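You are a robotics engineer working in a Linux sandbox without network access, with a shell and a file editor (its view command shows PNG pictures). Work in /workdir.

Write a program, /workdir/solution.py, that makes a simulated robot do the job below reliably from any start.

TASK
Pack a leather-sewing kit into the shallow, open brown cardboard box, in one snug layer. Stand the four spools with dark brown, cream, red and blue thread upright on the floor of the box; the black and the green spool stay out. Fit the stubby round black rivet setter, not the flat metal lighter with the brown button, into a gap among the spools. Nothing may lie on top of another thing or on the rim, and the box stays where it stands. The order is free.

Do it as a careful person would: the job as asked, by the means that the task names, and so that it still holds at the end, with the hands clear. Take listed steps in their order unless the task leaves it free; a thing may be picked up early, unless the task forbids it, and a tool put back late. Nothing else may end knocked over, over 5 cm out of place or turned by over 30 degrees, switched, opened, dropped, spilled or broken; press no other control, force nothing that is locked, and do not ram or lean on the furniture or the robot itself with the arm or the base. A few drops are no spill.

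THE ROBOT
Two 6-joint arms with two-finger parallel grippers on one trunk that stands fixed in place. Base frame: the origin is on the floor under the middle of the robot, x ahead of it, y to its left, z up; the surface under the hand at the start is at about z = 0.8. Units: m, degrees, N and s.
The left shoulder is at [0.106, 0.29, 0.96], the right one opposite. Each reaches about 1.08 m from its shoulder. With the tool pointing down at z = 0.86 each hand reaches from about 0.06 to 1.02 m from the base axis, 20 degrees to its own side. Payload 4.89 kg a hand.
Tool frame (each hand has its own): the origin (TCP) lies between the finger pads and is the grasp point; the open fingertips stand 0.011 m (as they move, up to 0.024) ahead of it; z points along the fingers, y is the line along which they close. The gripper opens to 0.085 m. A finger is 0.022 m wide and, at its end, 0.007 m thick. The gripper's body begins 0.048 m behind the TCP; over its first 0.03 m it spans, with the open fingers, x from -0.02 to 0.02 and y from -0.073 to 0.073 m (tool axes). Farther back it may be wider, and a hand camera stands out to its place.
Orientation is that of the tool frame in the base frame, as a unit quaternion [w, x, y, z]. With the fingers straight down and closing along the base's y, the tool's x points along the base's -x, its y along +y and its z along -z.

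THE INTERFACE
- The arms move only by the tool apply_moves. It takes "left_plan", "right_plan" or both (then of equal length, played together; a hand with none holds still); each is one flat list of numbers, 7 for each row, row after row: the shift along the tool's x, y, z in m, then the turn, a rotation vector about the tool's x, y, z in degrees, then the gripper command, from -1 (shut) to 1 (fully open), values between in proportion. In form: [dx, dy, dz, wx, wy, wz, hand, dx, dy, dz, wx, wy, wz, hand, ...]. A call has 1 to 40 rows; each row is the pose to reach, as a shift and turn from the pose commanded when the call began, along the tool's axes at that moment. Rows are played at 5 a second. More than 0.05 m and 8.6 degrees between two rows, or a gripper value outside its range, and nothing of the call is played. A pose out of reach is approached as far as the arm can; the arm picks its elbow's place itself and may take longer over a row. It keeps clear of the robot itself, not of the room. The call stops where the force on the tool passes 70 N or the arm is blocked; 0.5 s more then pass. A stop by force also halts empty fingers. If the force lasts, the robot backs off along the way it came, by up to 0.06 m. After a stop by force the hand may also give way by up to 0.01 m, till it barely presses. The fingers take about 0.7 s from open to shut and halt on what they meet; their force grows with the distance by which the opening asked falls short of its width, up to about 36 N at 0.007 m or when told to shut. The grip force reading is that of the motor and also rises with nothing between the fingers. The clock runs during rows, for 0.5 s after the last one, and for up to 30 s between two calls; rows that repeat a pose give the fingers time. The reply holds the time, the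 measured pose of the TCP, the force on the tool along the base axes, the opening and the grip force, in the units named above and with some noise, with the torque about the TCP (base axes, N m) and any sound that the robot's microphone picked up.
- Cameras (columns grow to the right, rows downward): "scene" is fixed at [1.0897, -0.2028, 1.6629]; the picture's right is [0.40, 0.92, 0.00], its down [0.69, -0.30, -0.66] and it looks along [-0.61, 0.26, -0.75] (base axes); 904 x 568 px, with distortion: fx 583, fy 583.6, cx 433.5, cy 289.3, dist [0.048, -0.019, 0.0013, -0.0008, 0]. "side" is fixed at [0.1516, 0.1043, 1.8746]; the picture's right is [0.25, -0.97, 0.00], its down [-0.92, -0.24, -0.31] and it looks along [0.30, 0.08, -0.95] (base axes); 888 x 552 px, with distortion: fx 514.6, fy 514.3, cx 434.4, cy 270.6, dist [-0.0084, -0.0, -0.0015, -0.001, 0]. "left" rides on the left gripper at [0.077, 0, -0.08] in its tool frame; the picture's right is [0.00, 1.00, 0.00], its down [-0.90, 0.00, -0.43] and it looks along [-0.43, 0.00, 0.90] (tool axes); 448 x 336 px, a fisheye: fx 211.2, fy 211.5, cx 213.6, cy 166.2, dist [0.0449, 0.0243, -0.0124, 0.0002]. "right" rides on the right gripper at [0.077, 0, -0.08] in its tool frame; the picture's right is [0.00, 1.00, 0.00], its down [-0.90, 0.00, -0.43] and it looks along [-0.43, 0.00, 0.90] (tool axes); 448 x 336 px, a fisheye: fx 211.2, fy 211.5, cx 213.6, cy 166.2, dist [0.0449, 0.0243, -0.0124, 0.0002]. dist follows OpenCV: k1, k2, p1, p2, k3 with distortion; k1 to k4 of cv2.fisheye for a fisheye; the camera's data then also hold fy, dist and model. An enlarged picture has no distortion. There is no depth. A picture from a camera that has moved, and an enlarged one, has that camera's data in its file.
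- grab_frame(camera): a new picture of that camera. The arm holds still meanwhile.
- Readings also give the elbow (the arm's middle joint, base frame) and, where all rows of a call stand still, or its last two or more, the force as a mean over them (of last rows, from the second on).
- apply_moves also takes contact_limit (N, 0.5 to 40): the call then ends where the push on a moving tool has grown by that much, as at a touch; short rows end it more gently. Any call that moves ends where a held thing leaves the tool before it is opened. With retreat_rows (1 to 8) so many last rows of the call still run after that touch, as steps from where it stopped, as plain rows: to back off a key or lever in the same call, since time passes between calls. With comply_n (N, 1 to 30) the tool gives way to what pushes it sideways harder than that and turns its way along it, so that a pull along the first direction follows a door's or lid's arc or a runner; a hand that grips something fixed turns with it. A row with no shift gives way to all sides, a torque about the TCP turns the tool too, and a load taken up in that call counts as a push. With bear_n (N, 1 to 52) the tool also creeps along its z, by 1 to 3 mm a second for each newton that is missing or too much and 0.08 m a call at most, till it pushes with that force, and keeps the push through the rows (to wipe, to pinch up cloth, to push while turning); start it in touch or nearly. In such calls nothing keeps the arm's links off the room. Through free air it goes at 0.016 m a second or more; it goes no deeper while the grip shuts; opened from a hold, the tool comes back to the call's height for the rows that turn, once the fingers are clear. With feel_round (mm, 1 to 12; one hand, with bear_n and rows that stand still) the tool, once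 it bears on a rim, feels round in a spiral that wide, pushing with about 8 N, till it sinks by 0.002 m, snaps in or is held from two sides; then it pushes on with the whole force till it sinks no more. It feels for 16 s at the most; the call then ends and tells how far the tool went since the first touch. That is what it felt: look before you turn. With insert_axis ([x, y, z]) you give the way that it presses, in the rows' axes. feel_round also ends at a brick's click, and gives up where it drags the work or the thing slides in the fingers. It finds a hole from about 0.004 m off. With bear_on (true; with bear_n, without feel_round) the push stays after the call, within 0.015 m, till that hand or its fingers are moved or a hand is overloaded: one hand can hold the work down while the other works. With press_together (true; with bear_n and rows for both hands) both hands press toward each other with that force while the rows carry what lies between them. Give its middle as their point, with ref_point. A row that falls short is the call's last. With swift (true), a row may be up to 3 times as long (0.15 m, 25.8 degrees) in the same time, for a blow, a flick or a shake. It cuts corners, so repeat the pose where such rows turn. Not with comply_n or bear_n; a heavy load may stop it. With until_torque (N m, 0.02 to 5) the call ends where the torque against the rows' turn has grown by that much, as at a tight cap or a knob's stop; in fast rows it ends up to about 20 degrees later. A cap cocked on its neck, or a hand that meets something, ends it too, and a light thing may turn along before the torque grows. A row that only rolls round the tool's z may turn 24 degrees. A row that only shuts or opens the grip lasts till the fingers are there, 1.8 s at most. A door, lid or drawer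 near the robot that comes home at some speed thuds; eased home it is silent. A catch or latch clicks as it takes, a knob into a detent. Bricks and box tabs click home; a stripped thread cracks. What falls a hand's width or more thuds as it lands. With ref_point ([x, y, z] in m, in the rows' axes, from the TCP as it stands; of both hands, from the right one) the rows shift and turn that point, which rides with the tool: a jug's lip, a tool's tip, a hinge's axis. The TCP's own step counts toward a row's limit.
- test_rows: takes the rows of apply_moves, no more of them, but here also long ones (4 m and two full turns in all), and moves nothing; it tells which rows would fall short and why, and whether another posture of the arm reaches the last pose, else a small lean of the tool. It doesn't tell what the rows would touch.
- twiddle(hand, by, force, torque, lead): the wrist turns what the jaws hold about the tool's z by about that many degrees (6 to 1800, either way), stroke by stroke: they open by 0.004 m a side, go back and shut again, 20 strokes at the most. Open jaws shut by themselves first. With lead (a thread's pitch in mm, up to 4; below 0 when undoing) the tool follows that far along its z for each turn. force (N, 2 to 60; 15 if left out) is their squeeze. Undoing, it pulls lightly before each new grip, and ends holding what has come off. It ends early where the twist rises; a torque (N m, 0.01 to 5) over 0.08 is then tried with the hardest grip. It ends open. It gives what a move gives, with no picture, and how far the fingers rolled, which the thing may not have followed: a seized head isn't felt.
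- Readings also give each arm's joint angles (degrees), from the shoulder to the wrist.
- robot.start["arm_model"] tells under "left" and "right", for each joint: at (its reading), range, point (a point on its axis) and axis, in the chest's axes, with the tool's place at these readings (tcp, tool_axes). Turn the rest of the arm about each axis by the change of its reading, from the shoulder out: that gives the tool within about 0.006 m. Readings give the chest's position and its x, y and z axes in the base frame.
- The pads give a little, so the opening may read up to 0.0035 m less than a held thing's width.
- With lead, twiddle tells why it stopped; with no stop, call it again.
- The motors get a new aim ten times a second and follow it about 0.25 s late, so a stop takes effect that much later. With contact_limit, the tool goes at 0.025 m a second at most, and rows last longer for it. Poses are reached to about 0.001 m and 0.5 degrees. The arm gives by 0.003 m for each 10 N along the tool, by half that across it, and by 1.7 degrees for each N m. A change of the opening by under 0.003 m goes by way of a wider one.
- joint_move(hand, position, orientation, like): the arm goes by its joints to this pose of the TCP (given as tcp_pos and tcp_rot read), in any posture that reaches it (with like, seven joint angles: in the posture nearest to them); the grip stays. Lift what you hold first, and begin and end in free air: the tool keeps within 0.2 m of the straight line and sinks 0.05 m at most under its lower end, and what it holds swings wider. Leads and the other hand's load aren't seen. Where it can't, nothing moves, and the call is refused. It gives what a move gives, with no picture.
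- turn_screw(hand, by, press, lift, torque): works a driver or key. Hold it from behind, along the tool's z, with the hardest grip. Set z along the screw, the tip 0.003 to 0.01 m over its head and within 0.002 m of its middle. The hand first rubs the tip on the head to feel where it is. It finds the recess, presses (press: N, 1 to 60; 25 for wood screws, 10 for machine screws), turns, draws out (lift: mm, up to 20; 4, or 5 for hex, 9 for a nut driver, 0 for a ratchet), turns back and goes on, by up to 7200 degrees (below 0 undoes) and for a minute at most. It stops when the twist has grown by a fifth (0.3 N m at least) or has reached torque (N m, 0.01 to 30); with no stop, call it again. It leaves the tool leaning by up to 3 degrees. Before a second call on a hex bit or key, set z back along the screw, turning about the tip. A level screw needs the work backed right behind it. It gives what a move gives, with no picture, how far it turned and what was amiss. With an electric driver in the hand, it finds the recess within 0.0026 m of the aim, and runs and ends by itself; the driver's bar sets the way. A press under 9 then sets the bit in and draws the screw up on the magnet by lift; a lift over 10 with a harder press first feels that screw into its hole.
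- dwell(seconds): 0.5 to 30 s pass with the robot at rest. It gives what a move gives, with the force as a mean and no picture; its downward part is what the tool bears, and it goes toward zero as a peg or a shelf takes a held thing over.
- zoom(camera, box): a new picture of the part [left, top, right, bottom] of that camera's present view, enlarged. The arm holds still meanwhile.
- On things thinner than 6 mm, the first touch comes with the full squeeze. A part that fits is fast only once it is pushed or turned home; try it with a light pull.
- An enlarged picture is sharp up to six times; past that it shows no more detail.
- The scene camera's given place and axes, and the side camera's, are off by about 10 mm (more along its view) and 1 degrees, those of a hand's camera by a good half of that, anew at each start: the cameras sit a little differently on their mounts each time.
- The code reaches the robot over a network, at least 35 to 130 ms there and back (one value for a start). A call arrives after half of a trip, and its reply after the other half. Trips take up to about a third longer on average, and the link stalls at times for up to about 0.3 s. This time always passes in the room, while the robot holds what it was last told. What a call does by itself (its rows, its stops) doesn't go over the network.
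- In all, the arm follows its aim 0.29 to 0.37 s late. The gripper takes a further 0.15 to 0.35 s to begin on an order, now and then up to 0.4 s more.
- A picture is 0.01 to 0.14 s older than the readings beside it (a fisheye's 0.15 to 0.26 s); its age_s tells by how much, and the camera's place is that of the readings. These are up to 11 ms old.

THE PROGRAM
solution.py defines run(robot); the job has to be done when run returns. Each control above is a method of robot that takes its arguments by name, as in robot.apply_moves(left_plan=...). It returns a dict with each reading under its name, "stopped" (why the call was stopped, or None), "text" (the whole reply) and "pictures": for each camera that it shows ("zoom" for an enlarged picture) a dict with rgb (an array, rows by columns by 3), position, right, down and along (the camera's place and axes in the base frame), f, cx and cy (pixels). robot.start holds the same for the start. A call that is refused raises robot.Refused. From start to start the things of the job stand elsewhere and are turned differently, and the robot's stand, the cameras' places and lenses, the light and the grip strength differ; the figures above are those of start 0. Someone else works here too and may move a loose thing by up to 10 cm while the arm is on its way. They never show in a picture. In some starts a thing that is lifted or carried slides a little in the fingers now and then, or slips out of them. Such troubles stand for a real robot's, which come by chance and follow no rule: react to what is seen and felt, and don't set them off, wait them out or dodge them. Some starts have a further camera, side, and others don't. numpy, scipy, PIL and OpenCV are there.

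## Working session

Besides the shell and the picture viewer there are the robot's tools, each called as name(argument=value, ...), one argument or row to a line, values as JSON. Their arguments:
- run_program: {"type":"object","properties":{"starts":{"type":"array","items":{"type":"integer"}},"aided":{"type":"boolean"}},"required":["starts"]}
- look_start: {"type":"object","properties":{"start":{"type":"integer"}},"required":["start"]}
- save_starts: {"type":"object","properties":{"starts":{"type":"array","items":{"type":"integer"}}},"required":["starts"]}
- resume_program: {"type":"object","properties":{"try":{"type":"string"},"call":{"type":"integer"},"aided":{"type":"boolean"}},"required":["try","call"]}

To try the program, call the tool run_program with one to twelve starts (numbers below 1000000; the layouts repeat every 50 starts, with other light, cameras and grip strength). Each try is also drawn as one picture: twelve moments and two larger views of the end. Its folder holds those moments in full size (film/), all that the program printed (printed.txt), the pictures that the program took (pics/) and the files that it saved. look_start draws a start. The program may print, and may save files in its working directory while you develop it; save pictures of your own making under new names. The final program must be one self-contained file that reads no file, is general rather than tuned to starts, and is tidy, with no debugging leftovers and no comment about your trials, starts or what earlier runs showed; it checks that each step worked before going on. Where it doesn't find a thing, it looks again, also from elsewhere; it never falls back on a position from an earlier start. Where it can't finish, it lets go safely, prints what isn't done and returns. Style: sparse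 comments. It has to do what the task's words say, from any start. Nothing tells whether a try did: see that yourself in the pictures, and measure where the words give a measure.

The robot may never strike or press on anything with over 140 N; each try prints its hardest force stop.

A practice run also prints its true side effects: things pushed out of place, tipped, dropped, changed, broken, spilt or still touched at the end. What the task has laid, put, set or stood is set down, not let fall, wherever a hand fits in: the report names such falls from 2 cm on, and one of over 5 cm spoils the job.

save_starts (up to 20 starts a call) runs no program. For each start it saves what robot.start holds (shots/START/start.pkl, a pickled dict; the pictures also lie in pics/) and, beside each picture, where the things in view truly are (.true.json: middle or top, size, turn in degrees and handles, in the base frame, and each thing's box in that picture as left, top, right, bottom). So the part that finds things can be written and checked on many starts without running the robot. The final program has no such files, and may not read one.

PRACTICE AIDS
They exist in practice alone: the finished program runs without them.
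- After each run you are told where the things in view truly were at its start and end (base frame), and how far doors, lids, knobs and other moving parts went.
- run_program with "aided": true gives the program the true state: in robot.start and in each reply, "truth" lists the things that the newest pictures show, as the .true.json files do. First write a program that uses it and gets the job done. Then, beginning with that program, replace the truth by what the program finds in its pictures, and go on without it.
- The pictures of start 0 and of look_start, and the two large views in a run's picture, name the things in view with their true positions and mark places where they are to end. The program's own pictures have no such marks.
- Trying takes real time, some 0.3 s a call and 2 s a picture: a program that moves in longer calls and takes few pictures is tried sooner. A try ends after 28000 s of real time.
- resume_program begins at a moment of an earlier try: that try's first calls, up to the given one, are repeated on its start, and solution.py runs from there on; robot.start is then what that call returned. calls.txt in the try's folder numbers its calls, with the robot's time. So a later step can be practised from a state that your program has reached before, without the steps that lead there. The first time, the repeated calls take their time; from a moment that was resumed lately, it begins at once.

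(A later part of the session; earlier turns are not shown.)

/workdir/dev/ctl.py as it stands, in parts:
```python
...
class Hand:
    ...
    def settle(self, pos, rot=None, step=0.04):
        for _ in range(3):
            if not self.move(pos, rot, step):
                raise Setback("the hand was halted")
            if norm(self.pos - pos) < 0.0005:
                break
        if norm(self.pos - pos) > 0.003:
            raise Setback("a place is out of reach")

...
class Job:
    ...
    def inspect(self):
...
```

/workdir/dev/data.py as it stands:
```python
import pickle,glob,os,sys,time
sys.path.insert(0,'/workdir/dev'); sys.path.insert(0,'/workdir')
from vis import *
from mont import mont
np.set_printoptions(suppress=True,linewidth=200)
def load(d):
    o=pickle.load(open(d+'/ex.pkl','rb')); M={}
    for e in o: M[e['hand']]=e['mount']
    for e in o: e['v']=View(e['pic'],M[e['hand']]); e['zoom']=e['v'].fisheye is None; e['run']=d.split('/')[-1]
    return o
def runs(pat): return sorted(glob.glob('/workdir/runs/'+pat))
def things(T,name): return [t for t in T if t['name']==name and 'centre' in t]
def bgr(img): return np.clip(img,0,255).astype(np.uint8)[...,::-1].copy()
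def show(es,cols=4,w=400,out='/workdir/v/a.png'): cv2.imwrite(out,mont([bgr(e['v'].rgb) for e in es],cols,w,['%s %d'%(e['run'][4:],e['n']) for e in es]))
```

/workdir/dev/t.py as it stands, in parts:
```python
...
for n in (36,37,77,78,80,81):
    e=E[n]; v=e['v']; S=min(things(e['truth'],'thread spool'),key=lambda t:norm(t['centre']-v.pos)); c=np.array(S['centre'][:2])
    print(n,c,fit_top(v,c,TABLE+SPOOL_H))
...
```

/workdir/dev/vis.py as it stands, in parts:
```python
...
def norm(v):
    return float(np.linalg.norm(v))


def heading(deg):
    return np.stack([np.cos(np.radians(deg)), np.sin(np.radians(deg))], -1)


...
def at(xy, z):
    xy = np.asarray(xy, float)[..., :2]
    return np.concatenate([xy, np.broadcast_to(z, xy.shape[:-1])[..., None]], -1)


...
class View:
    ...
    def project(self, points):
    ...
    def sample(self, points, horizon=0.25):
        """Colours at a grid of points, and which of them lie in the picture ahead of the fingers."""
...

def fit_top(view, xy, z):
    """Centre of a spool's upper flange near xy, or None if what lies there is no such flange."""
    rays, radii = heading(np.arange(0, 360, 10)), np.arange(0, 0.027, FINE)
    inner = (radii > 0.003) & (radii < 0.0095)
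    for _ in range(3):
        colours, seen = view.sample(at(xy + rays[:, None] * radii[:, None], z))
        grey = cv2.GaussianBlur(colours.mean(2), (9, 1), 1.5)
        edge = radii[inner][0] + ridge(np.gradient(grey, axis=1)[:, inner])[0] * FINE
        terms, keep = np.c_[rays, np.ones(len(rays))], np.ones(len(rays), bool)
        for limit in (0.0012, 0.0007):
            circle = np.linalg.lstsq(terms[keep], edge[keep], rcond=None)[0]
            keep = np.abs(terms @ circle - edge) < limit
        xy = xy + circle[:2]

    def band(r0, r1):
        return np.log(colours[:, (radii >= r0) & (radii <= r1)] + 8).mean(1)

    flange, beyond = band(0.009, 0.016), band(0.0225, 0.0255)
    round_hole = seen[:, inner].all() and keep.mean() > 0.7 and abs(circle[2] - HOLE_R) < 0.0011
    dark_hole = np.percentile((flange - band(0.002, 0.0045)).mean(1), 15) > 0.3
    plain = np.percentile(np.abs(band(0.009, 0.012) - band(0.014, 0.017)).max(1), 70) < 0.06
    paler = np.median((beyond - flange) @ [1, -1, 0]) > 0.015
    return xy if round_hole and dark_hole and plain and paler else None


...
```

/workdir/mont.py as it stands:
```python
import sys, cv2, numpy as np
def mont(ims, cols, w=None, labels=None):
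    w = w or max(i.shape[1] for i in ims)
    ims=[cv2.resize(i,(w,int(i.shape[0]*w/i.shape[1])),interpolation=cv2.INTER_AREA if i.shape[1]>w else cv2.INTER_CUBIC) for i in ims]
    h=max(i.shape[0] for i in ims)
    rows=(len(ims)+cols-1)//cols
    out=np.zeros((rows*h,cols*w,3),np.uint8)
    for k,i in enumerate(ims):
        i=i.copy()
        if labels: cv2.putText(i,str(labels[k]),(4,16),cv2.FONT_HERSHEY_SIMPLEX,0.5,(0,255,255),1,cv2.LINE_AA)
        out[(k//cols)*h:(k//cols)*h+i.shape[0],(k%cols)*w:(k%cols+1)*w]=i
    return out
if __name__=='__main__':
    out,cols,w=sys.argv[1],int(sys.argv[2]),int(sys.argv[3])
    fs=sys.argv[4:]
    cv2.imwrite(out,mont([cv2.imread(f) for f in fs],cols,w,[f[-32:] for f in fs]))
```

View /workdir/v/a.png

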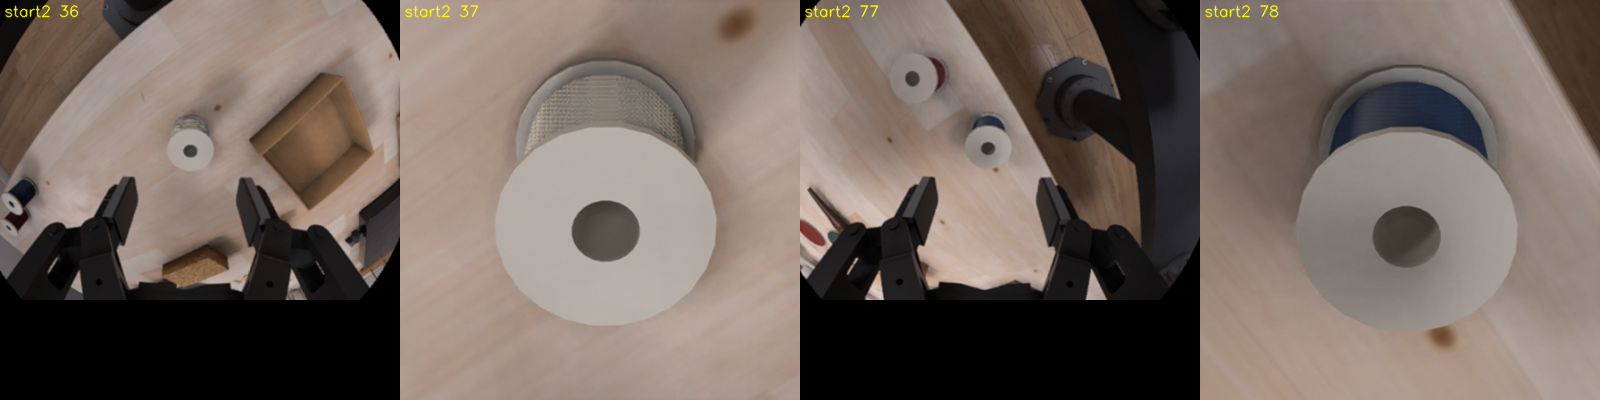

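```bash
cd /workdir/dev && cat > tq.py <<'EOF'
from data import *
import vis,inspect
src=inspect.getsource(vis.fit_top)
src=src[:src.index('    round_hole')]+'''    return xy,[seen[:, inner].all(),keep.mean(),circle[2]*1000,np.percentile((flange - band(0.002, 0.0045)).mean(1), 15),np.percentile(np.abs(band(0.009, 0.012) - band(0.014, 0.017)).max(1), 70),np.median((beyond - flange) @ [1, -1, 0])]
'''
exec(src.replace('def fit_top','def q_top'))
rows={}
for d in sum((runs(p) for p in sys.argv[1:]),[]):
    for e in load(d):
        v=e['v']
        for t in things(e['truth'],'thread spool'):
            c=np.array(t['centre'])
            if t['tilt']>3 or c[2]>0.83 or c[0]>0.9: continue
            z=c[2]+0.0235; uv=v.project(at(c,z))
            if not v.sample(at(c[:2]+0.02*heading(np.arange(0,360,30))[None],z))[1].all(): continue
            if norm(c[:2]-v.pos[:2])>1.1*(v.pos[2]-z) or 'carry' in e['tag']: continue
            xy,q=q_top(v,c[:2],z)
            k=('zoom' if e['zoom'] else 'wide')+(' box' if c[2]>0.825 else '')
            rows.setdefault(k,[]).append(q+[norm(xy-c[:2])*1000])
for k,a in rows.items(): print(k,len(a)); print(np.round(np.percentile(np.array(a,float),[0,2,10,50,90,98,100],axis=0),3))
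EOF
python3 tq.py '009*'
```

```text
wide 134
[[1.    0.778 5.763 0.658 0.007 0.032 0.148]
 [1.    0.944 5.849 0.724 0.008 0.035 0.358]
 [1.    1.    6.022 0.79  0.01  0.038 0.569]
 [1.    1.    6.377 0.918 0.017 0.058 1.23 ]
 [1.    1.    6.453 1.096 0.055 0.071 2.228]
 [1.    1.    6.477 1.326 0.06  0.14  3.279]
 [1.    1.    6.498 1.443 0.065 0.155 4.235]]
zoom 46
[[1.    1.    6.454 0.531 0.005 0.046 0.511]
 [1.    1.    6.504 0.612 0.006 0.059 0.529]
 [1.    1.    6.535 0.634 0.023 0.061 0.769]
 [1.    1.    6.548 0.647 0.072 0.063 0.962]
 [1.    1.    6.557 0.658 0.076 0.077 1.193]
 [1.    1.    6.564 0.691 0.078 0.101 1.552]
 [1.    1.    6.571 0.692 0.079 0.161 2.18 ]]
wide box 57
[[1.    0.722 5.268 0.818 0.006 0.064 0.097]
 [1.    0.757 5.329 0.862 0.006 0.081 0.168]
 [1.    0.889 5.926 0.915 0.006 0.093 0.316]
 [1.    1.    6.248 1.144 0.008 0.177 1.15 ]
 [1.    1.    6.328 1.447 0.014 0.211 2.431]
 [1.    1.    6.375 1.537 0.02  0.224 2.638]
 [1.    1.    6.406 1.661 0.027 0.231 2.919]]
zoom box 50
[[1.    0.944 6.366 0.857 0.004 0.095 0.117]
 [1.    0.972 6.384 0.86  0.004 0.096 0.2  ]
 [1.    1.    6.389 0.871 0.005 0.108 0.405]
 [1.    1.    6.435 1.069 0.006 0.197 0.924]
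 [1.    1.    6.472 1.361 0.007 0.221 2.148]
 [1.    1.    6.503 1.535 0.019 0.232 2.445]
 [1.    1.    6.507 1.66  0.021 0.243 2.463]]
```

```bash
cd /workdir/dev && sed -i 's/.max(1), 70) < 0.06/.max(1), 70) < 0.14/' vis.py && sed -i 's/if norm(self.pos - pos) < 0.0005:/if norm(self.pos - pos) < 0.0009:/' ctl.py && cat vis.py ctl.py hook.py > ../solution.py
```

```text
(no output)
```

run_program(
  starts=[5,8,9,10,11,12,13,14,15,16,17,18],
  aided=true,
)

```text
start 5: the program ran to its end; ended at 319 s after 235 calls; force stops 0; side effects: none; picture: runs/010_start5/film.png
truly, at the start (base frame, m): thread spool middle [0.411, 0.398, 0.823], turned -134.0 degrees; gift box top [0.46, 0.017, 0.804], turned 157.0 degrees; thread spool middle [0.393, 0.235, 0.823], turned -79.0 degrees; thread spool middle [0.302, -0.083, 0.823], turned 30.0 degrees; thread spool middle [0.353, -0.162, 0.823], turned 47.0 degrees; rivet setter middle [0.805, 0.087, 0.81], turned -85.0 degrees; moving jaw middle [0.759, 0.273, 0.935], slid to 0.0 (shut -0.006, open 0.015); clamp knob middle [0.71, 0.253, 0.88], turned to 0.0 degrees (shut -660.0, open 1800.0); wool dauber middle [0.637, -0.093, 0.807], turned 112.0 degrees; sanding block middle [0.605, -0.22, 0.815], turned -85.0 degrees; wool dauber middle [0.652, -0.044, 0.807], turned 120.0 degrees; unstitched key pouch middle [0.855, 0.297, 1.06], turned -87.0 degrees; gift box middle [0.46, 0.017, 0.82], turned 157.0 degrees; edge slicker middle [0.638, -0.37, 0.812], turned -8.0 degrees; leather panel middle [0.775, -0.13, 0.801], turned -98.0 degrees; leather coaster middle [0.725, -0.3, 0.802], turned -30.0 degrees
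truly, at the end (base frame, m): thread spool middle [0.416, -0.003, 0.827], turned -134.0 degrees; gift box top [0.46, 0.017, 0.804], turned 157.0 degrees; thread spool middle [0.477, -0.031, 0.827], turned -79.0 degrees; thread spool middle [0.506, 0.036, 0.827], turned 77.0 degrees; thread spool middle [0.441, 0.066, 0.827], turned 46.0 degrees; rivet setter middle [0.462, 0.021, 0.814], turned -113.0 degrees; hard felt block middle [0.63, -0.54, 0.809], turned -70.0 degrees; edge slicker middle [0.638, -0.37, 0.812], turned -8.0 degrees; edge burnisher plug middle [0.755, -0.597, 0.9], turned -180.0 degrees; glue brush middle [0.58, 0.7, 0.805], turned -86.0 degrees; moving jaw middle [0.759, 0.273, 0.935], slid to 0.0 (shut -0.006, open 0.015); sanding block middle [0.605, -0.22, 0.815], turned -85.0 degrees; clamp knob middle [0.71, 0.253, 0.88], turned to 0.0 degrees (shut -660.0, open 1800.0)
truly, parts that move: moving jaw slides from -6 (shut) to 15 (open) mm: 0 at the start, 0 to 0 on the way, 0 at the end; clamp knob turns from -660 (shut) to 1800 (open) degrees: 0 at the start, 0 to 0 on the way, 0 at the end; lighter button slides from 0 (shut) to 3 (open) mm: -0 at the start, -0 to -0 on the way, -0 at the end
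42 Trying again: something is in the fingers' way.
235 The kit is packed.
t 318.9 real 329

start 8: the program ran to its end; ended at 291 s after 207 calls; force stops 0; side effects: none; picture: runs/010_start8/film.png
truly, at the start (base frame, m): thread spool middle [0.479, 0.162, 0.823], turned -174.0 degrees; gift box top [0.38, -0.149, 0.804], turned -180.0 degrees; thread spool middle [0.541, 0.053, 0.823], turned -78.0 degrees; thread spool middle [0.441, -0.33, 0.823], turned 130.0 degrees; thread spool middle [0.527, -0.28, 0.823], turned -163.0 degrees; rivet setter middle [0.855, 0.037, 0.81], turned -85.0 degrees; clamp knob middle [0.76, 0.203, 0.88], turned to 0.0 degrees (shut -660.0, open 1800.0); sanding block middle [0.655, -0.27, 0.815], turned -85.0 degrees; edge slicker middle [0.688, -0.42, 0.812], turned -8.0 degrees; moving jaw middle [0.809, 0.223, 0.935], slid to 0.0 (shut -0.006, open 0.015); wool dauber middle [0.702, -0.094, 0.807], turned 120.0 degrees; wool dauber middle [0.687, -0.143, 0.807], turned 112.0 degrees; gift box middle [0.38, -0.149, 0.82], turned -180.0 degrees; leather coaster middle [0.775, -0.35, 0.802], turned -30.0 degrees; unstitched key pouch middle [0.905, 0.247, 1.06], turned -87.0 degrees; hard felt block middle [0.68, -0.59, 0.809], turned -70.0 degrees
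truly, at the end (base frame, m): thread spool middle [0.415, -0.186, 0.827], turned 7.0 degrees; gift box top [0.38, -0.149, 0.804], turned 180.0 degrees; thread spool middle [0.345, -0.186, 0.827], turned -78.0 degrees; thread spool middle [0.413, -0.113, 0.827], turned 126.0 degrees; thread spool middle [0.346, -0.111, 0.827], turned -159.0 degrees; rivet setter middle [0.377, -0.148, 0.814], turned -90.0 degrees; glue brush middle [0.63, 0.65, 0.805], turned -86.0 degrees; edge slicker middle [0.688, -0.42, 0.812], turned -8.0 degrees; hard felt block middle [0.68, -0.59, 0.809], turned -70.0 degrees; sanding block middle [0.655, -0.27, 0.815], turned -85.0 degrees; edge burnisher plug middle [0.805, -0.647, 0.9], turned -180.0 degrees
truly, parts that move: clamp knob turns from -660 (shut) to 1800 (open) degrees: 0 at the start, 0 to 0 on the way, 0 at the end; moving jaw slides from -6 (shut) to 15 (open) mm: 0 at the start, 0 to 0 on the way, 0 at the end; lighter button slides from 0 (shut) to 3 (open) mm: -0 at the start, -0 to -0 on the way, -0 at the end
207 The kit is packed.
t 290.9 real 288

start 9: the program ran to its end; ended at 313 s after 224 calls; force stops 0; side effects: none; picture: runs/010_start9/film.png
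truly, at the start (base frame, m): thread spool middle [0.508, 0.097, 0.823], turned -31.0 degrees; gift box top [0.464, -0.154, 0.804], turned 146.0 degrees; thread spool middle [0.424, 0.141, 0.823], turned -146.0 degrees; thread spool middle [0.322, -0.173, 0.823], turned 146.0 degrees; thread spool middle [0.511, -0.512, 0.823], turned -135.0 degrees; rivet setter middle [0.805, 0.087, 0.81], turned -85.0 degrees; clamp knob middle [0.71, 0.253, 0.88], turned to 0.0 degrees (shut -660.0, open 1800.0); edge slicker middle [0.638, -0.37, 0.812], turned -8.0 degrees; moving jaw middle [0.759, 0.273, 0.935], slid to 0.0 (shut -0.006, open 0.015); sanding block middle [0.605, -0.22, 0.815], turned -85.0 degrees; wool dauber middle [0.652, -0.044, 0.807], turned 120.0 degrees; gift box middle [0.464, -0.154, 0.82], turned 146.0 degrees; wool dauber middle [0.637, -0.093, 0.807], turned 112.0 degrees; hard felt block middle [0.63, -0.54, 0.809], turned -70.0 degrees; leather coaster middle [0.725, -0.3, 0.802], turned -30.0 degrees; unstitched key pouch middle [0.855, 0.297, 1.06], turned -87.0 degrees
truly, at the end (base frame, m): thread spool middle [0.472, -0.205, 0.827], turned -15.0 degrees; gift box top [0.465, -0.154, 0.804], turned 146.0 degrees; thread spool middle [0.415, -0.165, 0.827], turned -145.0 degrees; thread spool middle [0.515, -0.144, 0.827], turned -169.0 degrees; thread spool middle [0.458, -0.104, 0.827], turned -135.0 degrees; rivet setter middle [0.464, -0.154, 0.814], turned -124.0 degrees; hard felt block middle [0.63, -0.54, 0.809], turned -70.0 degrees; edge slicker middle [0.638, -0.37, 0.812], turned -8.0 degrees; edge burnisher plug middle [0.755, -0.597, 0.9], turned -180.0 degrees; glue brush middle [0.58, 0.7, 0.805], turned -86.0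 degrees; moving jaw middle [0.759, 0.273, 0.935], slid to 0.0 (shut -0.006, open 0.015); clamp knob middle [0.71, 0.253, 0.88], turned to 0.0 degrees (shut -660.0, open 1800.0); sanding block middle [0.605, -0.22, 0.815], turned -85.0 degrees; gift box middle [0.465, -0.154, 0.82], turned 146.0 degrees
truly, parts that move: clamp knob turns from -660 (shut) to 1800 (open) degrees: 0 at the start, 0 to 0 on the way, 0 at the end; moving jaw slides from -6 (shut) to 15 (open) mm: 0 at the start, 0 to 0 on the way, 0 at the end; lighter button slides from 0 (shut) to 3 (open) mm: -0 at the start, -0 to -0 on the way, -0 at the end
119 Trying again: the grip missed.
224 The kit is packed.
t 313.1 real 306

start 10: the program ran to its end; ended at 321 s after 220 calls; force stops 0; side effects: none; picture: runs/010_start10/film.png
truly, at the start (base frame, m): thread spool middle [0.512, 0.148, 0.823], turned 99.0 degrees; gift box top [0.422, 0.031, 0.804], turned -85.0 degrees; thread spool middle [0.574, 0.23, 0.823], turned 2.0 degrees; thread spool middle [0.536, -0.38, 0.823], turned 27.0 degrees; thread spool middle [0.344, -0.433, 0.823], turned -19.0 degrees; rivet setter middle [0.855, 0.137, 0.81], turned -85.0 degrees; moving jaw middle [0.809, 0.322, 0.935], slid to 0.0 (shut -0.006, open 0.015); clamp knob middle [0.76, 0.303, 0.88], turned to 0.0 degrees (shut -660.0, open 1800.0); edge slicker middle [0.688, -0.32, 0.812], turned -8.0 degrees; edge burnisher plug middle [0.805, -0.547, 0.9], turned 180.0 degrees; hard felt block middle [0.68, -0.49, 0.809], turned -70.0 degrees; leather coaster middle [0.775, -0.25, 0.802], turned -30.0 degrees; wax tin lid middle [0.88, -0.44, 0.818], turned -90.0 degrees; leather coaster middle [0.87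, -0.32, 0.802], turned -60.0 degrees; wax tin middle [0.88, -0.44, 0.81], turned -90.0 degrees; sanding block middle [0.655, -0.17, 0.815], turned -85.0 degrees
truly, at the end (base frame, m): thread spool middle [0.389, -0.006, 0.827], turned 102.0 degrees; gift box top [0.422, 0.032, 0.804], turned -85.0 degrees; thread spool middle [0.463, 0.002, 0.827], turned 1.0 degrees; thread spool middle [0.383, 0.064, 0.827], turned 29.0 degrees; thread spool middle [0.456, 0.07, 0.827], turned -19.0 degrees; rivet setter middle [0.425, 0.036, 0.814], turned 5.0 degrees; hard felt block middle [0.68, -0.49, 0.809], turned -70.0 degrees; edge burnisher plug middle [0.805, -0.547, 0.9], turned 180.0 degrees; clamp knob middle [0.76, 0.303, 0.88], turned to 0.0 degrees (shut -660.0, open 1800.0); moving jaw middle [0.809, 0.322, 0.935], slid to 0.0 (shut -0.006, open 0.015); edge slicker middle [0.688, -0.32, 0.812], turned -8.0 degrees; glue brush middle [0.63, 0.75, 0.805], turned -86.0 degrees
truly, parts that move: moving jaw slides from -6 (shut) to 15 (open) mm: 0 at the start, 0 to 0 on the way, 0 at the end; clamp knob turns from -660 (shut) to 1800 (open) degrees: 0 at the start, 0 to 0 on the way, 0 at the end; lighter button slides from 0 (shut) to 3 (open) mm: -0 at the start, -0 to -0 on the way, -0 at the end
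220 The kit is packed.
t 321.2 real 319

start 11: the program ran to its end; ended at 314 s after 216 calls; force stops 0; side effects: none; picture: runs/010_start11/film.png
truly, at the start (base frame, m): thread spool middle [0.314, 0.071, 0.823], turned 128.0 degrees; gift box top [0.483, -0.018, 0.804], turned 6.0 degrees; thread spool middle [0.517, 0.109, 0.823], turned 71.0 degrees; thread spool middle [0.304, -0.081, 0.823], turned 142.0 degrees; thread spool middle [0.315, -0.402, 0.823], turned 113.0 degrees; rivet setter middle [0.805, 0.137, 0.81], turned -85.0 degrees; edge slicker middle [0.638, -0.32, 0.812], turned -8.0 degrees; clamp knob middle [0.71, 0.303, 0.88], turned to 0.0 degrees (shut -660.0, open 1800.0); sanding block middle [0.605, -0.17, 0.815], turned -85.0 degrees; moving jaw middle [0.759, 0.322, 0.935], slid to 0.0 (shut -0.006, open 0.015); wool dauber middle [0.652, 0.006, 0.807], turned 120.0 degrees; gift box middle [0.483, -0.018, 0.82], turned 6.0 degrees; wool dauber middle [0.637, -0.043, 0.807], turned 112.0 degrees; unstitched key pouch middle [0.856, 0.347, 1.06], turned -87.0 degrees; leather coaster middle [0.725, -0.25, 0.802], turned -30.0 degrees; hard felt block middle [0.63, -0.49, 0.809], turned -70.0 degrees
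truly, at the end (base frame, m): thread spool middle [0.519, -0.052, 0.827], turned -52.0 degrees; gift box top [0.483, -0.018, 0.804], turned 6.0 degrees; thread spool middle [0.453, -0.058, 0.827], turned 72.0 degrees; thread spool middle [0.514, 0.022, 0.827], turned 142.0 degrees; thread spool middle [0.444, 0.015, 0.827], turned 115.0 degrees; rivet setter middle [0.481, -0.015, 0.814], turned -84.0 degrees; hard felt block middle [0.63, -0.49, 0.809], turned -70.0 degrees; edge burnisher plug middle [0.755, -0.547, 0.9], turned 180.0 degrees; moving jaw middle [0.759, 0.322, 0.935], slid to 0.0 (shut -0.006, open 0.015); clamp knob middle [0.71, 0.303, 0.88], turned to 0.0 degrees (shut -660.0, open 1800.0); edge slicker middle [0.638, -0.32, 0.812], turned -8.0 degrees; glue brush middle [0.58, 0.75, 0.805], turned -86.0 degrees; unstitched key pouch middle [0.856, 0.347, 1.06], turned -87.0 degrees
truly, parts that move: clamp knob turns from -660 (shut) to 1800 (open) degrees: 0 at the start, 0 to 0 on the way, 0 at the end; moving jaw slides from -6 (shut) to 15 (open) mm: 0 at the start, 0 to 0 on the way, 0 at the end; lighter button slides from 0 (shut) to 3 (open) mm: -0 at the start, -0 to -0 on the way, -0 at the end
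216 The kit is packed.
t 313.6 real 311

start 12: the program ran to its end; ended at 326 s after 223 calls; force stops 0; side effects: none; picture: runs/010_start12/film.png
truly, at the start (base frame, m): thread spool middle [0.582, 0.498, 0.823], turned -38.0 degrees; gift box top [0.454, 0.132, 0.804], turned 179.0 degrees; thread spool middle [0.443, 0.432, 0.823], turned -153.0 degrees; thread spool middle [0.568, -0.11, 0.823], turned -147.0 degrees; thread spool middle [0.486, -0.157, 0.823], turned -93.0 degrees; rivet setter middle [0.905, 0.087, 0.81], turned -85.0 degrees; moving jaw middle [0.859, 0.273, 0.935], slid to 0.0 (shut -0.006, open 0.015); clamp knob middle [0.81, 0.253, 0.88], turned to 0.0 degrees (shut -660.0, open 1800.0); gift box middle [0.454, 0.132, 0.82], turned 179.0 degrees; unstitched key pouch middle [0.955, 0.297, 1.06], turned -87.0 degrees; wool dauber middle [0.737, -0.093, 0.807], turned 112.0 degrees; wool dauber middle [0.752, -0.044, 0.807], turned 120.0 degrees; harness needle middle [1.003, 0.282, 1.079], turned -82.0 degrees; glue brush middle [0.68, 0.7, 0.805], turned -86.0 degrees; waxed thread middle [0.997, 0.307, 0.928]; sanding block middle [0.705, -0.22, 0.815], turned -85.0 degrees
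truly, at the end (base frame, m): thread spool middle [0.42, 0.096, 0.827], turned -22.0 degrees; gift box top [0.454, 0.133, 0.804], turned 179.0 degrees; thread spool middle [0.487, 0.094, 0.827], turned -153.0 degrees; thread spool middle [0.42, 0.17, 0.827], turned -148.0 degrees; thread spool middle [0.49, 0.171, 0.827], turned -95.0 degrees; rivet setter middle [0.451, 0.133, 0.814], turned -91.0 degrees; hard felt block middle [0.73, -0.54, 0.809], turned -70.0 degrees; glue brush middle [0.68, 0.7, 0.805], turned -86.0 degrees; edge slicker middle [0.738, -0.37, 0.812], turned -8.0 degrees
truly, parts that move: moving jaw slides from -6 (shut) to 15 (open) mm: 0 at the start, 0 to 0 on the way, 0 at the end; clamp knob turns from -660 (shut) to 1800 (open) degrees: 0 at the start, 0 to 0 on the way, 0 at the end; lighter button slides from 0 (shut) to 3 (open) mm: -0 at the start, -0 to -0 on the way, -0 at the end; orange pouch flap turns from 0 (shut) to 165 (open) degrees: -0 at the start, -0 to -0 on the way, -0 at the end
154 Trying again: it slipped out of the fingers.
223 The kit is packed.
t 326.3 real 315

start 13: the program ran to its end; ended at 319 s after 213 calls; force stops 0; side effects: none; picture: runs/010_start13/film.png
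truly, at the start (base frame, m): thread spool middle [0.387, 0.409, 0.823], turned -85.0 degrees; gift box top [0.555, 0.054, 0.804], turned -80.0 degrees; thread spool middle [0.433, 0.268, 0.823], turned -68.0 degrees; thread spool middle [0.394, 0.014, 0.823], turned -101.0 degrees; thread spool middle [0.416, 0.101, 0.823], turned -136.0 degrees; rivet setter middle [0.855, 0.087, 0.81], turned -85.0 degrees; gift box middle [0.555, 0.054, 0.82], turned -80.0 degrees; wool dauber middle [0.702, -0.044, 0.807], turned 120.0 degrees; wool dauber middle [0.687, -0.093, 0.807], turned 112.0 degrees; moving jaw middle [0.809, 0.272, 0.935], slid to 0.0 (shut -0.006, open 0.015); glue brush middle [0.63, 0.7, 0.805], turned -86.0 degrees; clamp knob middle [0.76, 0.253, 0.88], turned to 0.0 degrees (shut -660.0, open 1800.0); door key middle [0.776, 0.634, 0.802], turned -10.0 degrees; sanding block middle [0.655, -0.22, 0.815], turned -85.0 degrees; unstitched key pouch middle [0.905, 0.297, 1.06], turned -87.0 degrees; magnetic key pouch middle [0.765, 0.72, 0.804], turned -84.0 degrees
truly, at the end (base frame, m): thread spool middle [0.512, 0.081, 0.827], turned -85.0 degrees; gift box top [0.555, 0.054, 0.804], turned -80.0 degrees; thread spool middle [0.523, 0.014, 0.827], turned -68.0 degrees; thread spool middle [0.587, 0.094, 0.827], turned -102.0 degrees; thread spool middle [0.598, 0.026, 0.827], turned -137.0 degrees; rivet setter middle [0.554, 0.054, 0.814], turned 10.0 degrees; hard felt block middle [0.68, -0.54, 0.809], turned -70.0 degrees; edge slicker middle [0.688, -0.37, 0.812], turned -8.0 degrees; glue brush middle [0.63, 0.7, 0.805], turned -86.0 degrees; edge burnisher plug middle [0.805, -0.597, 0.9], turned 180.0 degrees; sanding block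 middle [0.655, -0.22, 0.815], turned -85.0 degrees
truly, parts that move: moving jaw slides from -6 (shut) to 15 (open) mm: 0 at the start, 0 to 0 on the way, 0 at the end; clamp knob turns from -660 (shut) to 1800 (open) degrees: 0 at the start, 0 to 0 on the way, 0 at the end; lighter button slides from 0 (shut) to 3 (open) mm: -0 at the start, -0 to -0 on the way, -0 at the end
213 The kit is packed.
t 319.1 real 312

start 14: the program ran to its end; ended at 326 s after 239 calls; force stops 0; side effects: none; picture: runs/010_start14/film.png
truly, at the start (base frame, m): thread spool middle [0.515, 0.344, 0.823], turned 36.0 degrees; gift box top [0.499, 0.038, 0.804], turned -13.0 degrees; thread spool middle [0.365, 0.471, 0.823], turned 18.0 degrees; thread spool middle [0.388, 0.029, 0.823], turned -12.0 degrees; thread spool middle [0.294, -0.13, 0.823], turned 20.0 degrees; rivet setter middle [0.805, 0.087, 0.81], turned -85.0 degrees; gift box middle [0.499, 0.038, 0.82], turned -13.0 degrees; wool dauber middle [0.637, -0.093, 0.807], turned 112.0 degrees; glue brush middle [0.58, 0.7, 0.805], turned -86.0 degrees; wool dauber middle [0.652, -0.044, 0.807], turned 120.0 degrees; moving jaw middle [0.759, 0.273, 0.935], slid to 0.0 (shut -0.006, open 0.015); clamp knob middle [0.71, 0.253, 0.88], turned to 0.0 degrees (shut -660.0, open 1800.0); door key middle [0.726, 0.634, 0.802], turned -10.0 degrees; sanding block middle [0.605, -0.22, 0.815], turned -85.0 degrees; unstitched key pouch middle [0.855, 0.297, 1.06], turned -87.0 degrees; magnetic key pouch middle [0.715, 0.72, 0.804], turned -84.0 degrees
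truly, at the end (base frame, m): thread spool middle [0.458, 0.009, 0.827], turned 35.0 degrees; gift box top [0.5, 0.038, 0.804], turned -13.0 degrees; thread spool middle [0.473, 0.081, 0.827], turned 16.0 degrees; thread spool middle [0.525, -0.006, 0.827], turned 4.0 degrees; thread spool middle [0.541, 0.068, 0.827], turned -161.0 degrees; rivet setter middle [0.496, 0.038, 0.814], turned -103.0 degrees; hard felt block middle [0.63, -0.54, 0.809], turned -70.0 degrees; edge slicker middle [0.638, -0.37, 0.812], turned -8.0 degrees; edge burnisher plug middle [0.755, -0.597, 0.9], turned -180.0 degrees; moving jaw middle [0.759, 0.273, 0.935], slid to 0.0 (shut -0.006, open 0.015); clamp knob middle [0.71, 0.253, 0.88], turned to 0.0 degrees (shut -660.0, open 1800.0); sanding block middle [0.605, -0.22, 0.815], turned -85.0 degrees; door key middle [0.726, 0.634, 0.802], turned -10.0 degrees
truly, parts that move: moving jaw slides from -6 (shut) to 15 (open) mm: 0 at the start, 0 to 0 on the way, 0 at the end; clamp knob turns from -660 (shut) to 1800 (open) degrees: 0 at the start, 0 to 0 on the way, 0 at the end; lighter button slides from 0 (shut) to 3 (open) mm: -0 at the start, -0 to -0 on the way, -0 at the end
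162 Trying again: the grip missed.
239 The kit is packed.
t 326.0 real 341

start 15: the program ran to its end; ended at 307 s after 212 calls; force stops 0; side effects: none; picture: runs/010_start15/film.png
truly, at the start (base frame, m): thread spool middle [0.493, 0.557, 0.823], turned -45.0 degrees; gift box top [0.405, 0.104, 0.804], turned -90.0 degrees; thread spool middle [0.371, -0.004, 0.823], turned 114.0 degrees; thread spool middle [0.551, -0.028, 0.823], turned -104.0 degrees; thread spool middle [0.509, 0.057, 0.823], turned -120.0 degrees; rivet setter middle [0.855, 0.087, 0.81], turned -85.0 degrees; wool dauber middle [0.687, -0.093, 0.807], turned 112.0 degrees; wool dauber middle [0.702, -0.044, 0.807], turned 120.0 degrees; moving jaw middle [0.809, 0.272, 0.935], slid to 0.0 (shut -0.006, open 0.015); sanding block middle [0.655, -0.22, 0.815], turned -85.0 degrees; gift box middle [0.405, 0.104, 0.82], turned -90.0 degrees; clamp knob middle [0.76, 0.253, 0.88], turned to 0.0 degrees (shut -660.0, open 1800.0); unstitched key pouch middle [0.905, 0.297, 1.06], turned -87.0 degrees; glue brush middle [0.63, 0.7, 0.805], turned -86.0 degrees; door key middle [0.776, 0.634, 0.802], turned -10.0 degrees; leather panel middle [0.825, -0.13, 0.801], turned -98.0 degrees
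truly, at the end (base frame, m): thread spool middle [0.443, 0.07, 0.827], turned -50.0 degrees; gift box top [0.405, 0.104, 0.804], turned -90.0 degrees; thread spool middle [0.442, 0.139, 0.827], turned 169.0 degrees; thread spool middle [0.369, 0.139, 0.827], turned -105.0 degrees; thread spool middle [0.369, 0.069, 0.827], turned -128.0 degrees; rivet setter middle [0.406, 0.102, 0.814], turned 0.0 degrees; hard felt block middle [0.68, -0.54, 0.809], turned -70.0 degrees; edge slicker middle [0.688, -0.37, 0.812], turned -8.0 degrees; glue brush middle [0.63, 0.7, 0.805], turned -86.0 degrees; edge burnisher plug middle [0.805, -0.597, 0.9], turned 180.0 degrees; sanding block middle [0.655, -0.22, 0.815], turned -85.0 degrees
truly, parts that move: moving jaw slides from -6 (shut) to 15 (open) mm: 0 at the start, 0 to 0 on the way, 0 at the end; clamp knob turns from -660 (shut) to 1800 (open) degrees: 0 at the start, 0 to 0 on the way, 0 at the end; lighter button slides from 0 (shut) to 3 (open) mm: -0 at the start, -0 to -0 on the way, -0 at the end; orange pouch flap turns from 0 (shut) to 165 (open) degrees: -0 at the start, -0 to -0 on the way, -0 at the end
212 The kit is packed.
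t 307.1 real 305

start 16: the program ran to its end; ended at 303 s after 209 calls; force stops 0; side effects: none; picture: runs/010_start16/film.png
truly, at the start (base frame, m): thread spool middle [0.511, 0.525, 0.823], turned -46.0 degrees; gift box top [0.459, 0.116, 0.804], turned 89.0 degrees; thread spool middle [0.417, 0.333, 0.823], turned -140.0 degrees; thread spool middle [0.511, -0.222, 0.823], turned 74.0 degrees; thread spool middle [0.605, -0.221, 0.823], turned 138.0 degrees; rivet setter middle [0.905, 0.087, 0.81], turned -85.0 degrees; clamp knob middle [0.81, 0.253, 0.88], turned to 0.0 degrees (shut -660.0, open 1800.0); wool dauber middle [0.737, -0.093, 0.807], turned 112.0 degrees; moving jaw middle [0.859, 0.272, 0.935], slid to 0.0 (shut -0.006, open 0.015); sanding block middle [0.705, -0.22, 0.815], turned -85.0 degrees; wool dauber middle [0.752, -0.044, 0.807], turned 120.0 degrees; gift box middle [0.459, 0.116, 0.82], turned 89.0 degrees; unstitched key pouch middle [0.955, 0.297, 1.06], turned -87.0 degrees; edge slicker middle [0.738, -0.37, 0.812], turned -8.0 degrees; leather coaster middle [0.825, -0.3, 0.802], turned -30.0 degrees; waxed thread middle [0.997, 0.307, 0.928]
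truly, at the end (base frame, m): thread spool middle [0.421, 0.083, 0.827], turned -46.0 degrees; gift box top [0.459, 0.117, 0.804], turned 89.0 degrees; thread spool middle [0.495, 0.083, 0.827], turned -141.0 degrees; thread spool middle [0.422, 0.152, 0.827], turned 70.0 degrees; thread spool middle [0.498, 0.151, 0.827], turned 138.0 degrees; rivet setter middle [0.461, 0.119, 0.814], turned 0.0 degrees; hard felt block middle [0.73, -0.54, 0.809], turned -70.0 degrees; glue brush middle [0.68, 0.7, 0.805], turned -86.0 degrees; edge slicker middle [0.738, -0.37, 0.812], turned -8.0 degrees
truly, parts that move: clamp knob turns from -660 (shut) to 1800 (open) degrees: 0 at the start, 0 to 0 on the way, 0 at the end; moving jaw slides from -6 (shut) to 15 (open) mm: 0 at the start, 0 to 0 on the way, 0 at the end; lighter button slides from 0 (shut) to 3 (open) mm: -0 at the start, -0 to -0 on the way, -0 at the end; orange pouch flap turns from 0 (shut) to 165 (open) degrees: -0 at the start, -0 to -0 on the way, -0 at the end
209 The kit is packed.
t 302.8 real 282

start 17: the program ran to its end; ended at 345 s after 242 calls; force stops 0; side effects: none; picture: runs/010_start17/film.png
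truly, at the start (base frame, m): thread spool middle [0.483, 0.193, 0.823], turned -77.0 degrees; gift box top [0.549, -0.163, 0.804], turned 126.0 degrees; thread spool middle [0.522, 0.031, 0.823], turned 45.0 degrees; thread spool middle [0.48, -0.314, 0.823], turned 9.0 degrees; thread spool middle [0.451, -0.412, 0.823], turned 119.0 degrees; rivet setter middle [0.905, 0.087, 0.81], turned -85.0 degrees; clamp knob middle [0.81, 0.253, 0.88], turned to 0.0 degrees (shut -660.0, open 1800.0); moving jaw middle [0.859, 0.272, 0.935], slid to 0.0 (shut -0.006, open 0.015); wool dauber middle [0.752, -0.044, 0.807], turned 120.0 degrees; unstitched key pouch middle [0.955, 0.297, 1.06], turned -87.0 degrees; gift box middle [0.549, -0.163, 0.82], turned 126.0 degrees; wool dauber middle [0.737, -0.093, 0.807], turned 112.0 degrees; sanding block middle [0.705, -0.22, 0.815], turned -85.0 degrees; edge slicker middle [0.738, -0.37, 0.812], turned -8.0 degrees; mini lighter middle [0.919, 0.072, 0.806], turned -75.0 degrees; harness needle middle [1.003, 0.282, 1.079], turned -82.0 degrees
truly, at the end (base frame, m): thread spool middle [0.499, -0.158, 0.827], turned -75.0 degrees; gift box top [0.549, -0.164, 0.804], turned 126.0 degrees; thread spool middle [0.539, -0.214, 0.827], turned 45.0 degrees; thread spool middle [0.56, -0.113, 0.827], turned 12.0 degrees; thread spool middle [0.599, -0.17, 0.827], turned -62.0 degrees; rivet setter middle [0.552, -0.164, 0.814], turned 37.0 degrees; hard felt block middle [0.73, -0.54, 0.809], turned -70.0 degrees; glue brush middle [0.68, 0.7, 0.805], turned -86.0 degrees; edge slicker middle [0.738, -0.37, 0.812], turned -8.0 degrees
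truly, parts that move: clamp knob turns from -660 (shut) to 1800 (open) degrees: 0 at the start, 0 to 0 on the way, 0 at the end; moving jaw slides from -6 (shut) to 15 (open) mm: 0 at the start, 0 to 0 on the way, 0 at the end; lighter button slides from 0 (shut) to 3 (open) mm: -0 at the start, -0 to -0 on the way, -0 at the end
205 Trying again: the grip missed.
242 The kit is packed.
t 344.5 real 337

start 18: the program ran to its end; ended at 298 s after 216 calls; force stops 0; side effects: none; picture: runs/010_start18/film.png
truly, at the start (base frame, m): thread spool middle [0.318, 0.394, 0.823], turned -146.0 degrees; gift box top [0.369, 0.007, 0.804], turned 118.0 degrees; thread spool middle [0.305, 0.148, 0.823], turned -29.0 degrees; thread spool middle [0.518, -0.207, 0.823], turned 114.0 degrees; thread spool middle [0.455, -0.14, 0.823], turned -105.0 degrees; rivet setter middle [0.805, 0.137, 0.81], turned -85.0 degrees; moving jaw middle [0.759, 0.322, 0.935], slid to 0.0 (shut -0.006, open 0.015); clamp knob middle [0.71, 0.303, 0.88], turned to 0.0 degrees (shut -660.0, open 1800.0); wool dauber middle [0.637, -0.043, 0.807], turned 112.0 degrees; sanding block middle [0.605, -0.17, 0.815], turned -85.0 degrees; unstitched key pouch middle [0.856, 0.347, 1.06], turned -87.0 degrees; wool dauber middle [0.652, 0.006, 0.807], turned 120.0 degrees; harness needle middle [0.903, 0.332, 1.079], turned -82.0 degrees; gift box middle [0.369, 0.007, 0.82], turned 118.0 degrees; edge slicker middle [0.638, -0.32, 0.812], turned -8.0 degrees; waxed thread middle [0.897, 0.357, 0.928]
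truly, at the end (base frame, m): thread spool middle [0.418, -0.006, 0.827], turned 35.0 degrees; gift box top [0.369, 0.008, 0.804], turned 118.0 degrees; thread spool middle [0.355, -0.04, 0.827], turned -31.0 degrees; thread spool middle [0.385, 0.058, 0.827], turned 114.0 degrees; thread spool middle [0.318, 0.02, 0.827], turned -106.0 degrees; rivet setter middle [0.37, 0.006, 0.814], turned 28.0 degrees; hard felt block middle [0.63, -0.49, 0.809], turned -70.0 degrees; edge burnisher plug middle [0.755, -0.547, 0.9], turned 180.0 degrees; moving jaw middle [0.759, 0.322, 0.935], slid to 0.0 (shut -0.006, open 0.015); clamp knob middle [0.71, 0.303, 0.88], turned to 0.0 degrees (shut -660.0, open 1800.0); edge slicker middle [0.638, -0.32, 0.812], turned -8.0 degrees; glue brush middle [0.58, 0.75, 0.805], turned -86.0 degrees; unstitched key pouch middle [0.856, 0.347, 1.06], turned -87.0 degrees
truly, parts that move: moving jaw slides from -6 (shut) to 15 (open) mm: 0 at the start, 0 to 0 on the way, 0 at the end; clamp knob turns from -660 (shut) to 1800 (open) degrees: 0 at the start, 0 to 0 on the way, 0 at the end; lighter button slides from 0 (shut) to 3 (open) mm: -0 at the start, -0 to -0 on the way, -0 at the end
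216 The kit is packed.
t 298.3 real 309
```

```bash
cd /workdir && for s in 5 9 12 14 17; do echo "== $s"; grep -B9 -A3 '>>> Try' runs/010_start$s/log.txt | sed 's/<fetch_spool//; s/stopped in row/STOP/' | cut -c1-190; done
```

```text
== 5
34 61.8 r open<next_spool [0.4606, 0.0751, 0.9687] gap 0.065 F [0.6, 1.1, 0.7]  
35 63.7 r fly<look_from<next_spool [0.3012, -0.0833, 0.9204] gap 0.065 F [0.7, 0.8, -0.1]  
36 63.7 grab_frame look<look_from<next_spool
37 63.7 zoom zoom<next_spool
38 65.1 r settle [0.3023, -0.0825, 0.8853] gap 0.065 F [-0.4, -0.2, 1.1]  
39 66.0 r settle [0.3003, -0.0814, 0.8852] gap 0.065 F [0.1, 0.3, -0.7]  
40 67.9 r lower [0.3004, -0.0812, 0.8641] gap 0.065 F [0.4, 0.4, 0.5]  STOP 7 (right hand): the force on the tool changed by as much as was asked; the 
41 68.9 r lower [0.2997, -0.0818, 0.8673] gap 0.065 F [0.5, -0.1, 0.3]  
42 70.0 r lower [0.2996, -0.0819, 0.8645] gap 0.065 F [0.4, -0.8, -0.5]  STOP 3 (right hand): the force on the tool changed by as much as was asked; the 
>>> Trying again: something is in the fingers' way.
43 71.3 r open<release<put_back [0.2996, -0.0819, 0.8645] gap 0.075 F [0.5, -0.4, 0.2]  
44 72.9 r rise<release<put_back [0.3, -0.082, 0.9156] gap 0.075 F [0.3, -0.5, -1.1]  
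45 74.3 r open<inspect [0.3, -0.082, 0.9155] gap 0.085 F [-0.1, -0.5, -0.1]  
== 9
111 157.7 l open<next_spool [0.4484, 0.4793, 1.1193] gap 0.0653 F [-1.1, -1.1, -0.3]  
112 161.5 l fly<look_from<next_spool [0.509, 0.0978, 0.9199] gap 0.0653 F [0.0, 0.7, 0.0]  
113 161.5 grab_frame look<look_from<next_spool
114 161.5 zoom zoom<next_spool
115 163.0 l settle [0.5087, 0.0946, 0.8849] gap 0.0653 F [1.4, -0.7, -0.5]  
116 164.0 l settle [0.509, 0.0952, 0.8848] gap 0.0653 F [0.2, -0.9, -0.6]  
117 166.7 l lower [0.5091, 0.0964, 0.8419] gap 0.0653 F [0.0, 0.0, -0.3]  thread[52, -21, 19] tilt0 
118 169.4 l open<grasp [0.5081, 0.0956, 0.8419] gap 0.0001 F [0.3, 0.1, -0.4]  thread[51, -20, 19] tilt0 
119 170.9 l open<grasp [0.5081, 0.0956, 0.842] gap 0.0499 F [0.3, 0.0, -0.1]  thread[51, -20, 19] tilt0 
>>> Trying again: the grip missed.
120 172.2 l open<release<put_back [0.5081, 0.0956, 0.842] gap 0.0599 F [0.1, -0.7, 0.1]  thread[51, -20, 19] tilt0 
121 173.7 l rise<release<put_back [0.5086, 0.0965, 0.9144] gap 0.0599 F [0.3, -0.5, 0.5]  
122 175.0 l open<inspect [0.5085, 0.0965, 0.9145] gap 0.0853 F [-0.3, -0.2, -0.2]  
== 12
146 215.4 l fly<look_from<next_spool [0.5835, 0.4949, 0.9235] gap 0.065 F [0.5, 0.0, -0.3]  
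147 215.4 grab_frame look<look_from<next_spool
148 215.4 zoom zoom<next_spool
149 217.0 l settle [0.5829, 0.5004, 0.8834] gap 0.065 F [0.1, 0.0, -0.5]  
150 217.9 l settle [0.5819, 0.4981, 0.8846] gap 0.065 F [-0.1, 1.2, 1.3]  
151 220.5 l lower [0.5821, 0.4982, 0.8405] gap 0.065 F [-0.6, 0.0, 0.0]  thread[0, 0, 17] tilt0 
152 222.6 l open<grasp [0.5819, 0.4979, 0.8406] gap 0.0409 F [0.1, -0.4, 0.1]  thread[0, 0, 17] tilt0 
153 224.2 l rise [0.5809, 0.4989, 0.9156] gap 0.0409 F [0.0, 0.4, -0.9]  thread[0, 0, 18] tilt0 
154 226.8 l fly<carry [0.4961, 0.2668, 0.9138] gap 0.0 F [1.0, 0.8, -0.6]  STOP 11 (left hand): the held thing left the tool; the commanded pose is now the
>>> Trying again: it slipped out of the fingers.
155 228.2 l open<release<put_back [0.4963, 0.2671, 0.9147] gap 0.0101 F [-0.3, -1.2, 0.2]  
156 229.9 l open<inspect [0.4963, 0.2672, 0.9147] gap 0.0854 F [-0.1, -0.6, -1.4]  
157 231.6 l fly<look_from<find_box<inspect [0.488, 0.0985, 0.9688] gap 0.0854 F [-0.2, 0.2, -1.3]  
== 14
154 214.3 l open<next_spool [0.528, -0.0024, 0.9693] gap 0.065 F [0.5, 0.4, 0.6]  
155 217.6 l fly<look_from<next_spool [0.3624, 0.4723, 0.9198] gap 0.065 F [-0.2, 0.7, -0.9]  
156 217.6 grab_frame look<look_from<next_spool
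157 217.6 zoom zoom<next_spool
158 219.0 l settle [0.3662, 0.4688, 0.8855] gap 0.065 F [0.0, 0.1, 0.2]  
159 219.8 l settle [0.3654, 0.4709, 0.8856] gap 0.065 F [0.0, 0.0, -0.1]  
160 222.3 l lower [0.3647, 0.4725, 0.841] gap 0.065 F [-0.6, 0.4, -0.3]  
161 224.1 l open<grasp [0.3648, 0.4725, 0.841] gap 0.0 F [0.0, 0.6, -0.3]  
162 225.6 l open<grasp [0.3647, 0.4725, 0.841] gap 0.0497 F [-0.2, -0.1, 0.2]  
>>> Trying again: the grip missed.
163 226.8 l open<release<put_back [0.3647, 0.4725, 0.841] gap 0.0601 F [-0.7, -0.2, -0.5]  
164 228.3 l rise<release<put_back [0.3636, 0.4717, 0.9161] gap 0.0601 F [-0.4, 0.7, -0.1]  
165 229.7 l open<inspect [0.3636, 0.4716, 0.9165] gap 0.0851 F [0.0, 0.1, 0.0]  
== 17
197 277.0 grab_frame look<look_from<fetch_setter
198 277.0 zoom zoom<fetch_setter
199 278.9 l settle<fetch_setter [0.9021, 0.0882, 0.8747] gap 0.0563 F [-0.2, -0.9, 0.4]  
200 279.8 l settle<fetch_setter [0.9034, 0.0863, 0.8752] gap 0.0563 F [0.0, -0.5, -0.4]  
201 282.3 l lower<fetch_setter [0.9045, 0.0856, 0.8328] gap 0.0563 F [-0.1, 0.5, -0.1]  rivet [1, -3, 23] tilt90 
202 283.2 l lower<fetch_setter [0.9046, 0.0858, 0.835] gap 0.0563 F [0.0, -0.4, -0.3]  rivet [1, -3, 25] tilt90 
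203 284.1 l lower<fetch_setter [0.9019, 0.0872, 0.8322] gap 0.0563 F [0.2, -0.3, -0.7]  rivet [0, 0, 22] tilt90 
204 285.9 l open<grasp<fetch_setter [0.9026, 0.0867, 0.8369] gap 0.0244 F [-0.9, -0.6, 8.1]  rivet [-1, 8, 28] tilt99 
205 287.6 l open<grasp<fetch_setter [0.9025, 0.0867, 0.837] gap 0.0557 F [0.0, -0.2, -0.2]  rivet [-1, 7, 28] tilt90 
>>> Trying again: the grip missed.
206 288.9 l open<release<put_back [0.9025, 0.0867, 0.837] gap 0.0655 F [-1.1, -0.2, -0.3]  rivet [-1, 7, 28] tilt90 
207 290.4 l rise<release<put_back [0.9029, 0.087, 0.9082] gap 0.0655 F [0.4, 0.0, -0.5]  
208 291.8 l open<inspect [0.9029, 0.0871, 0.9085] gap 0.0851 F [-0.1, -0.4, 0.2]  
```

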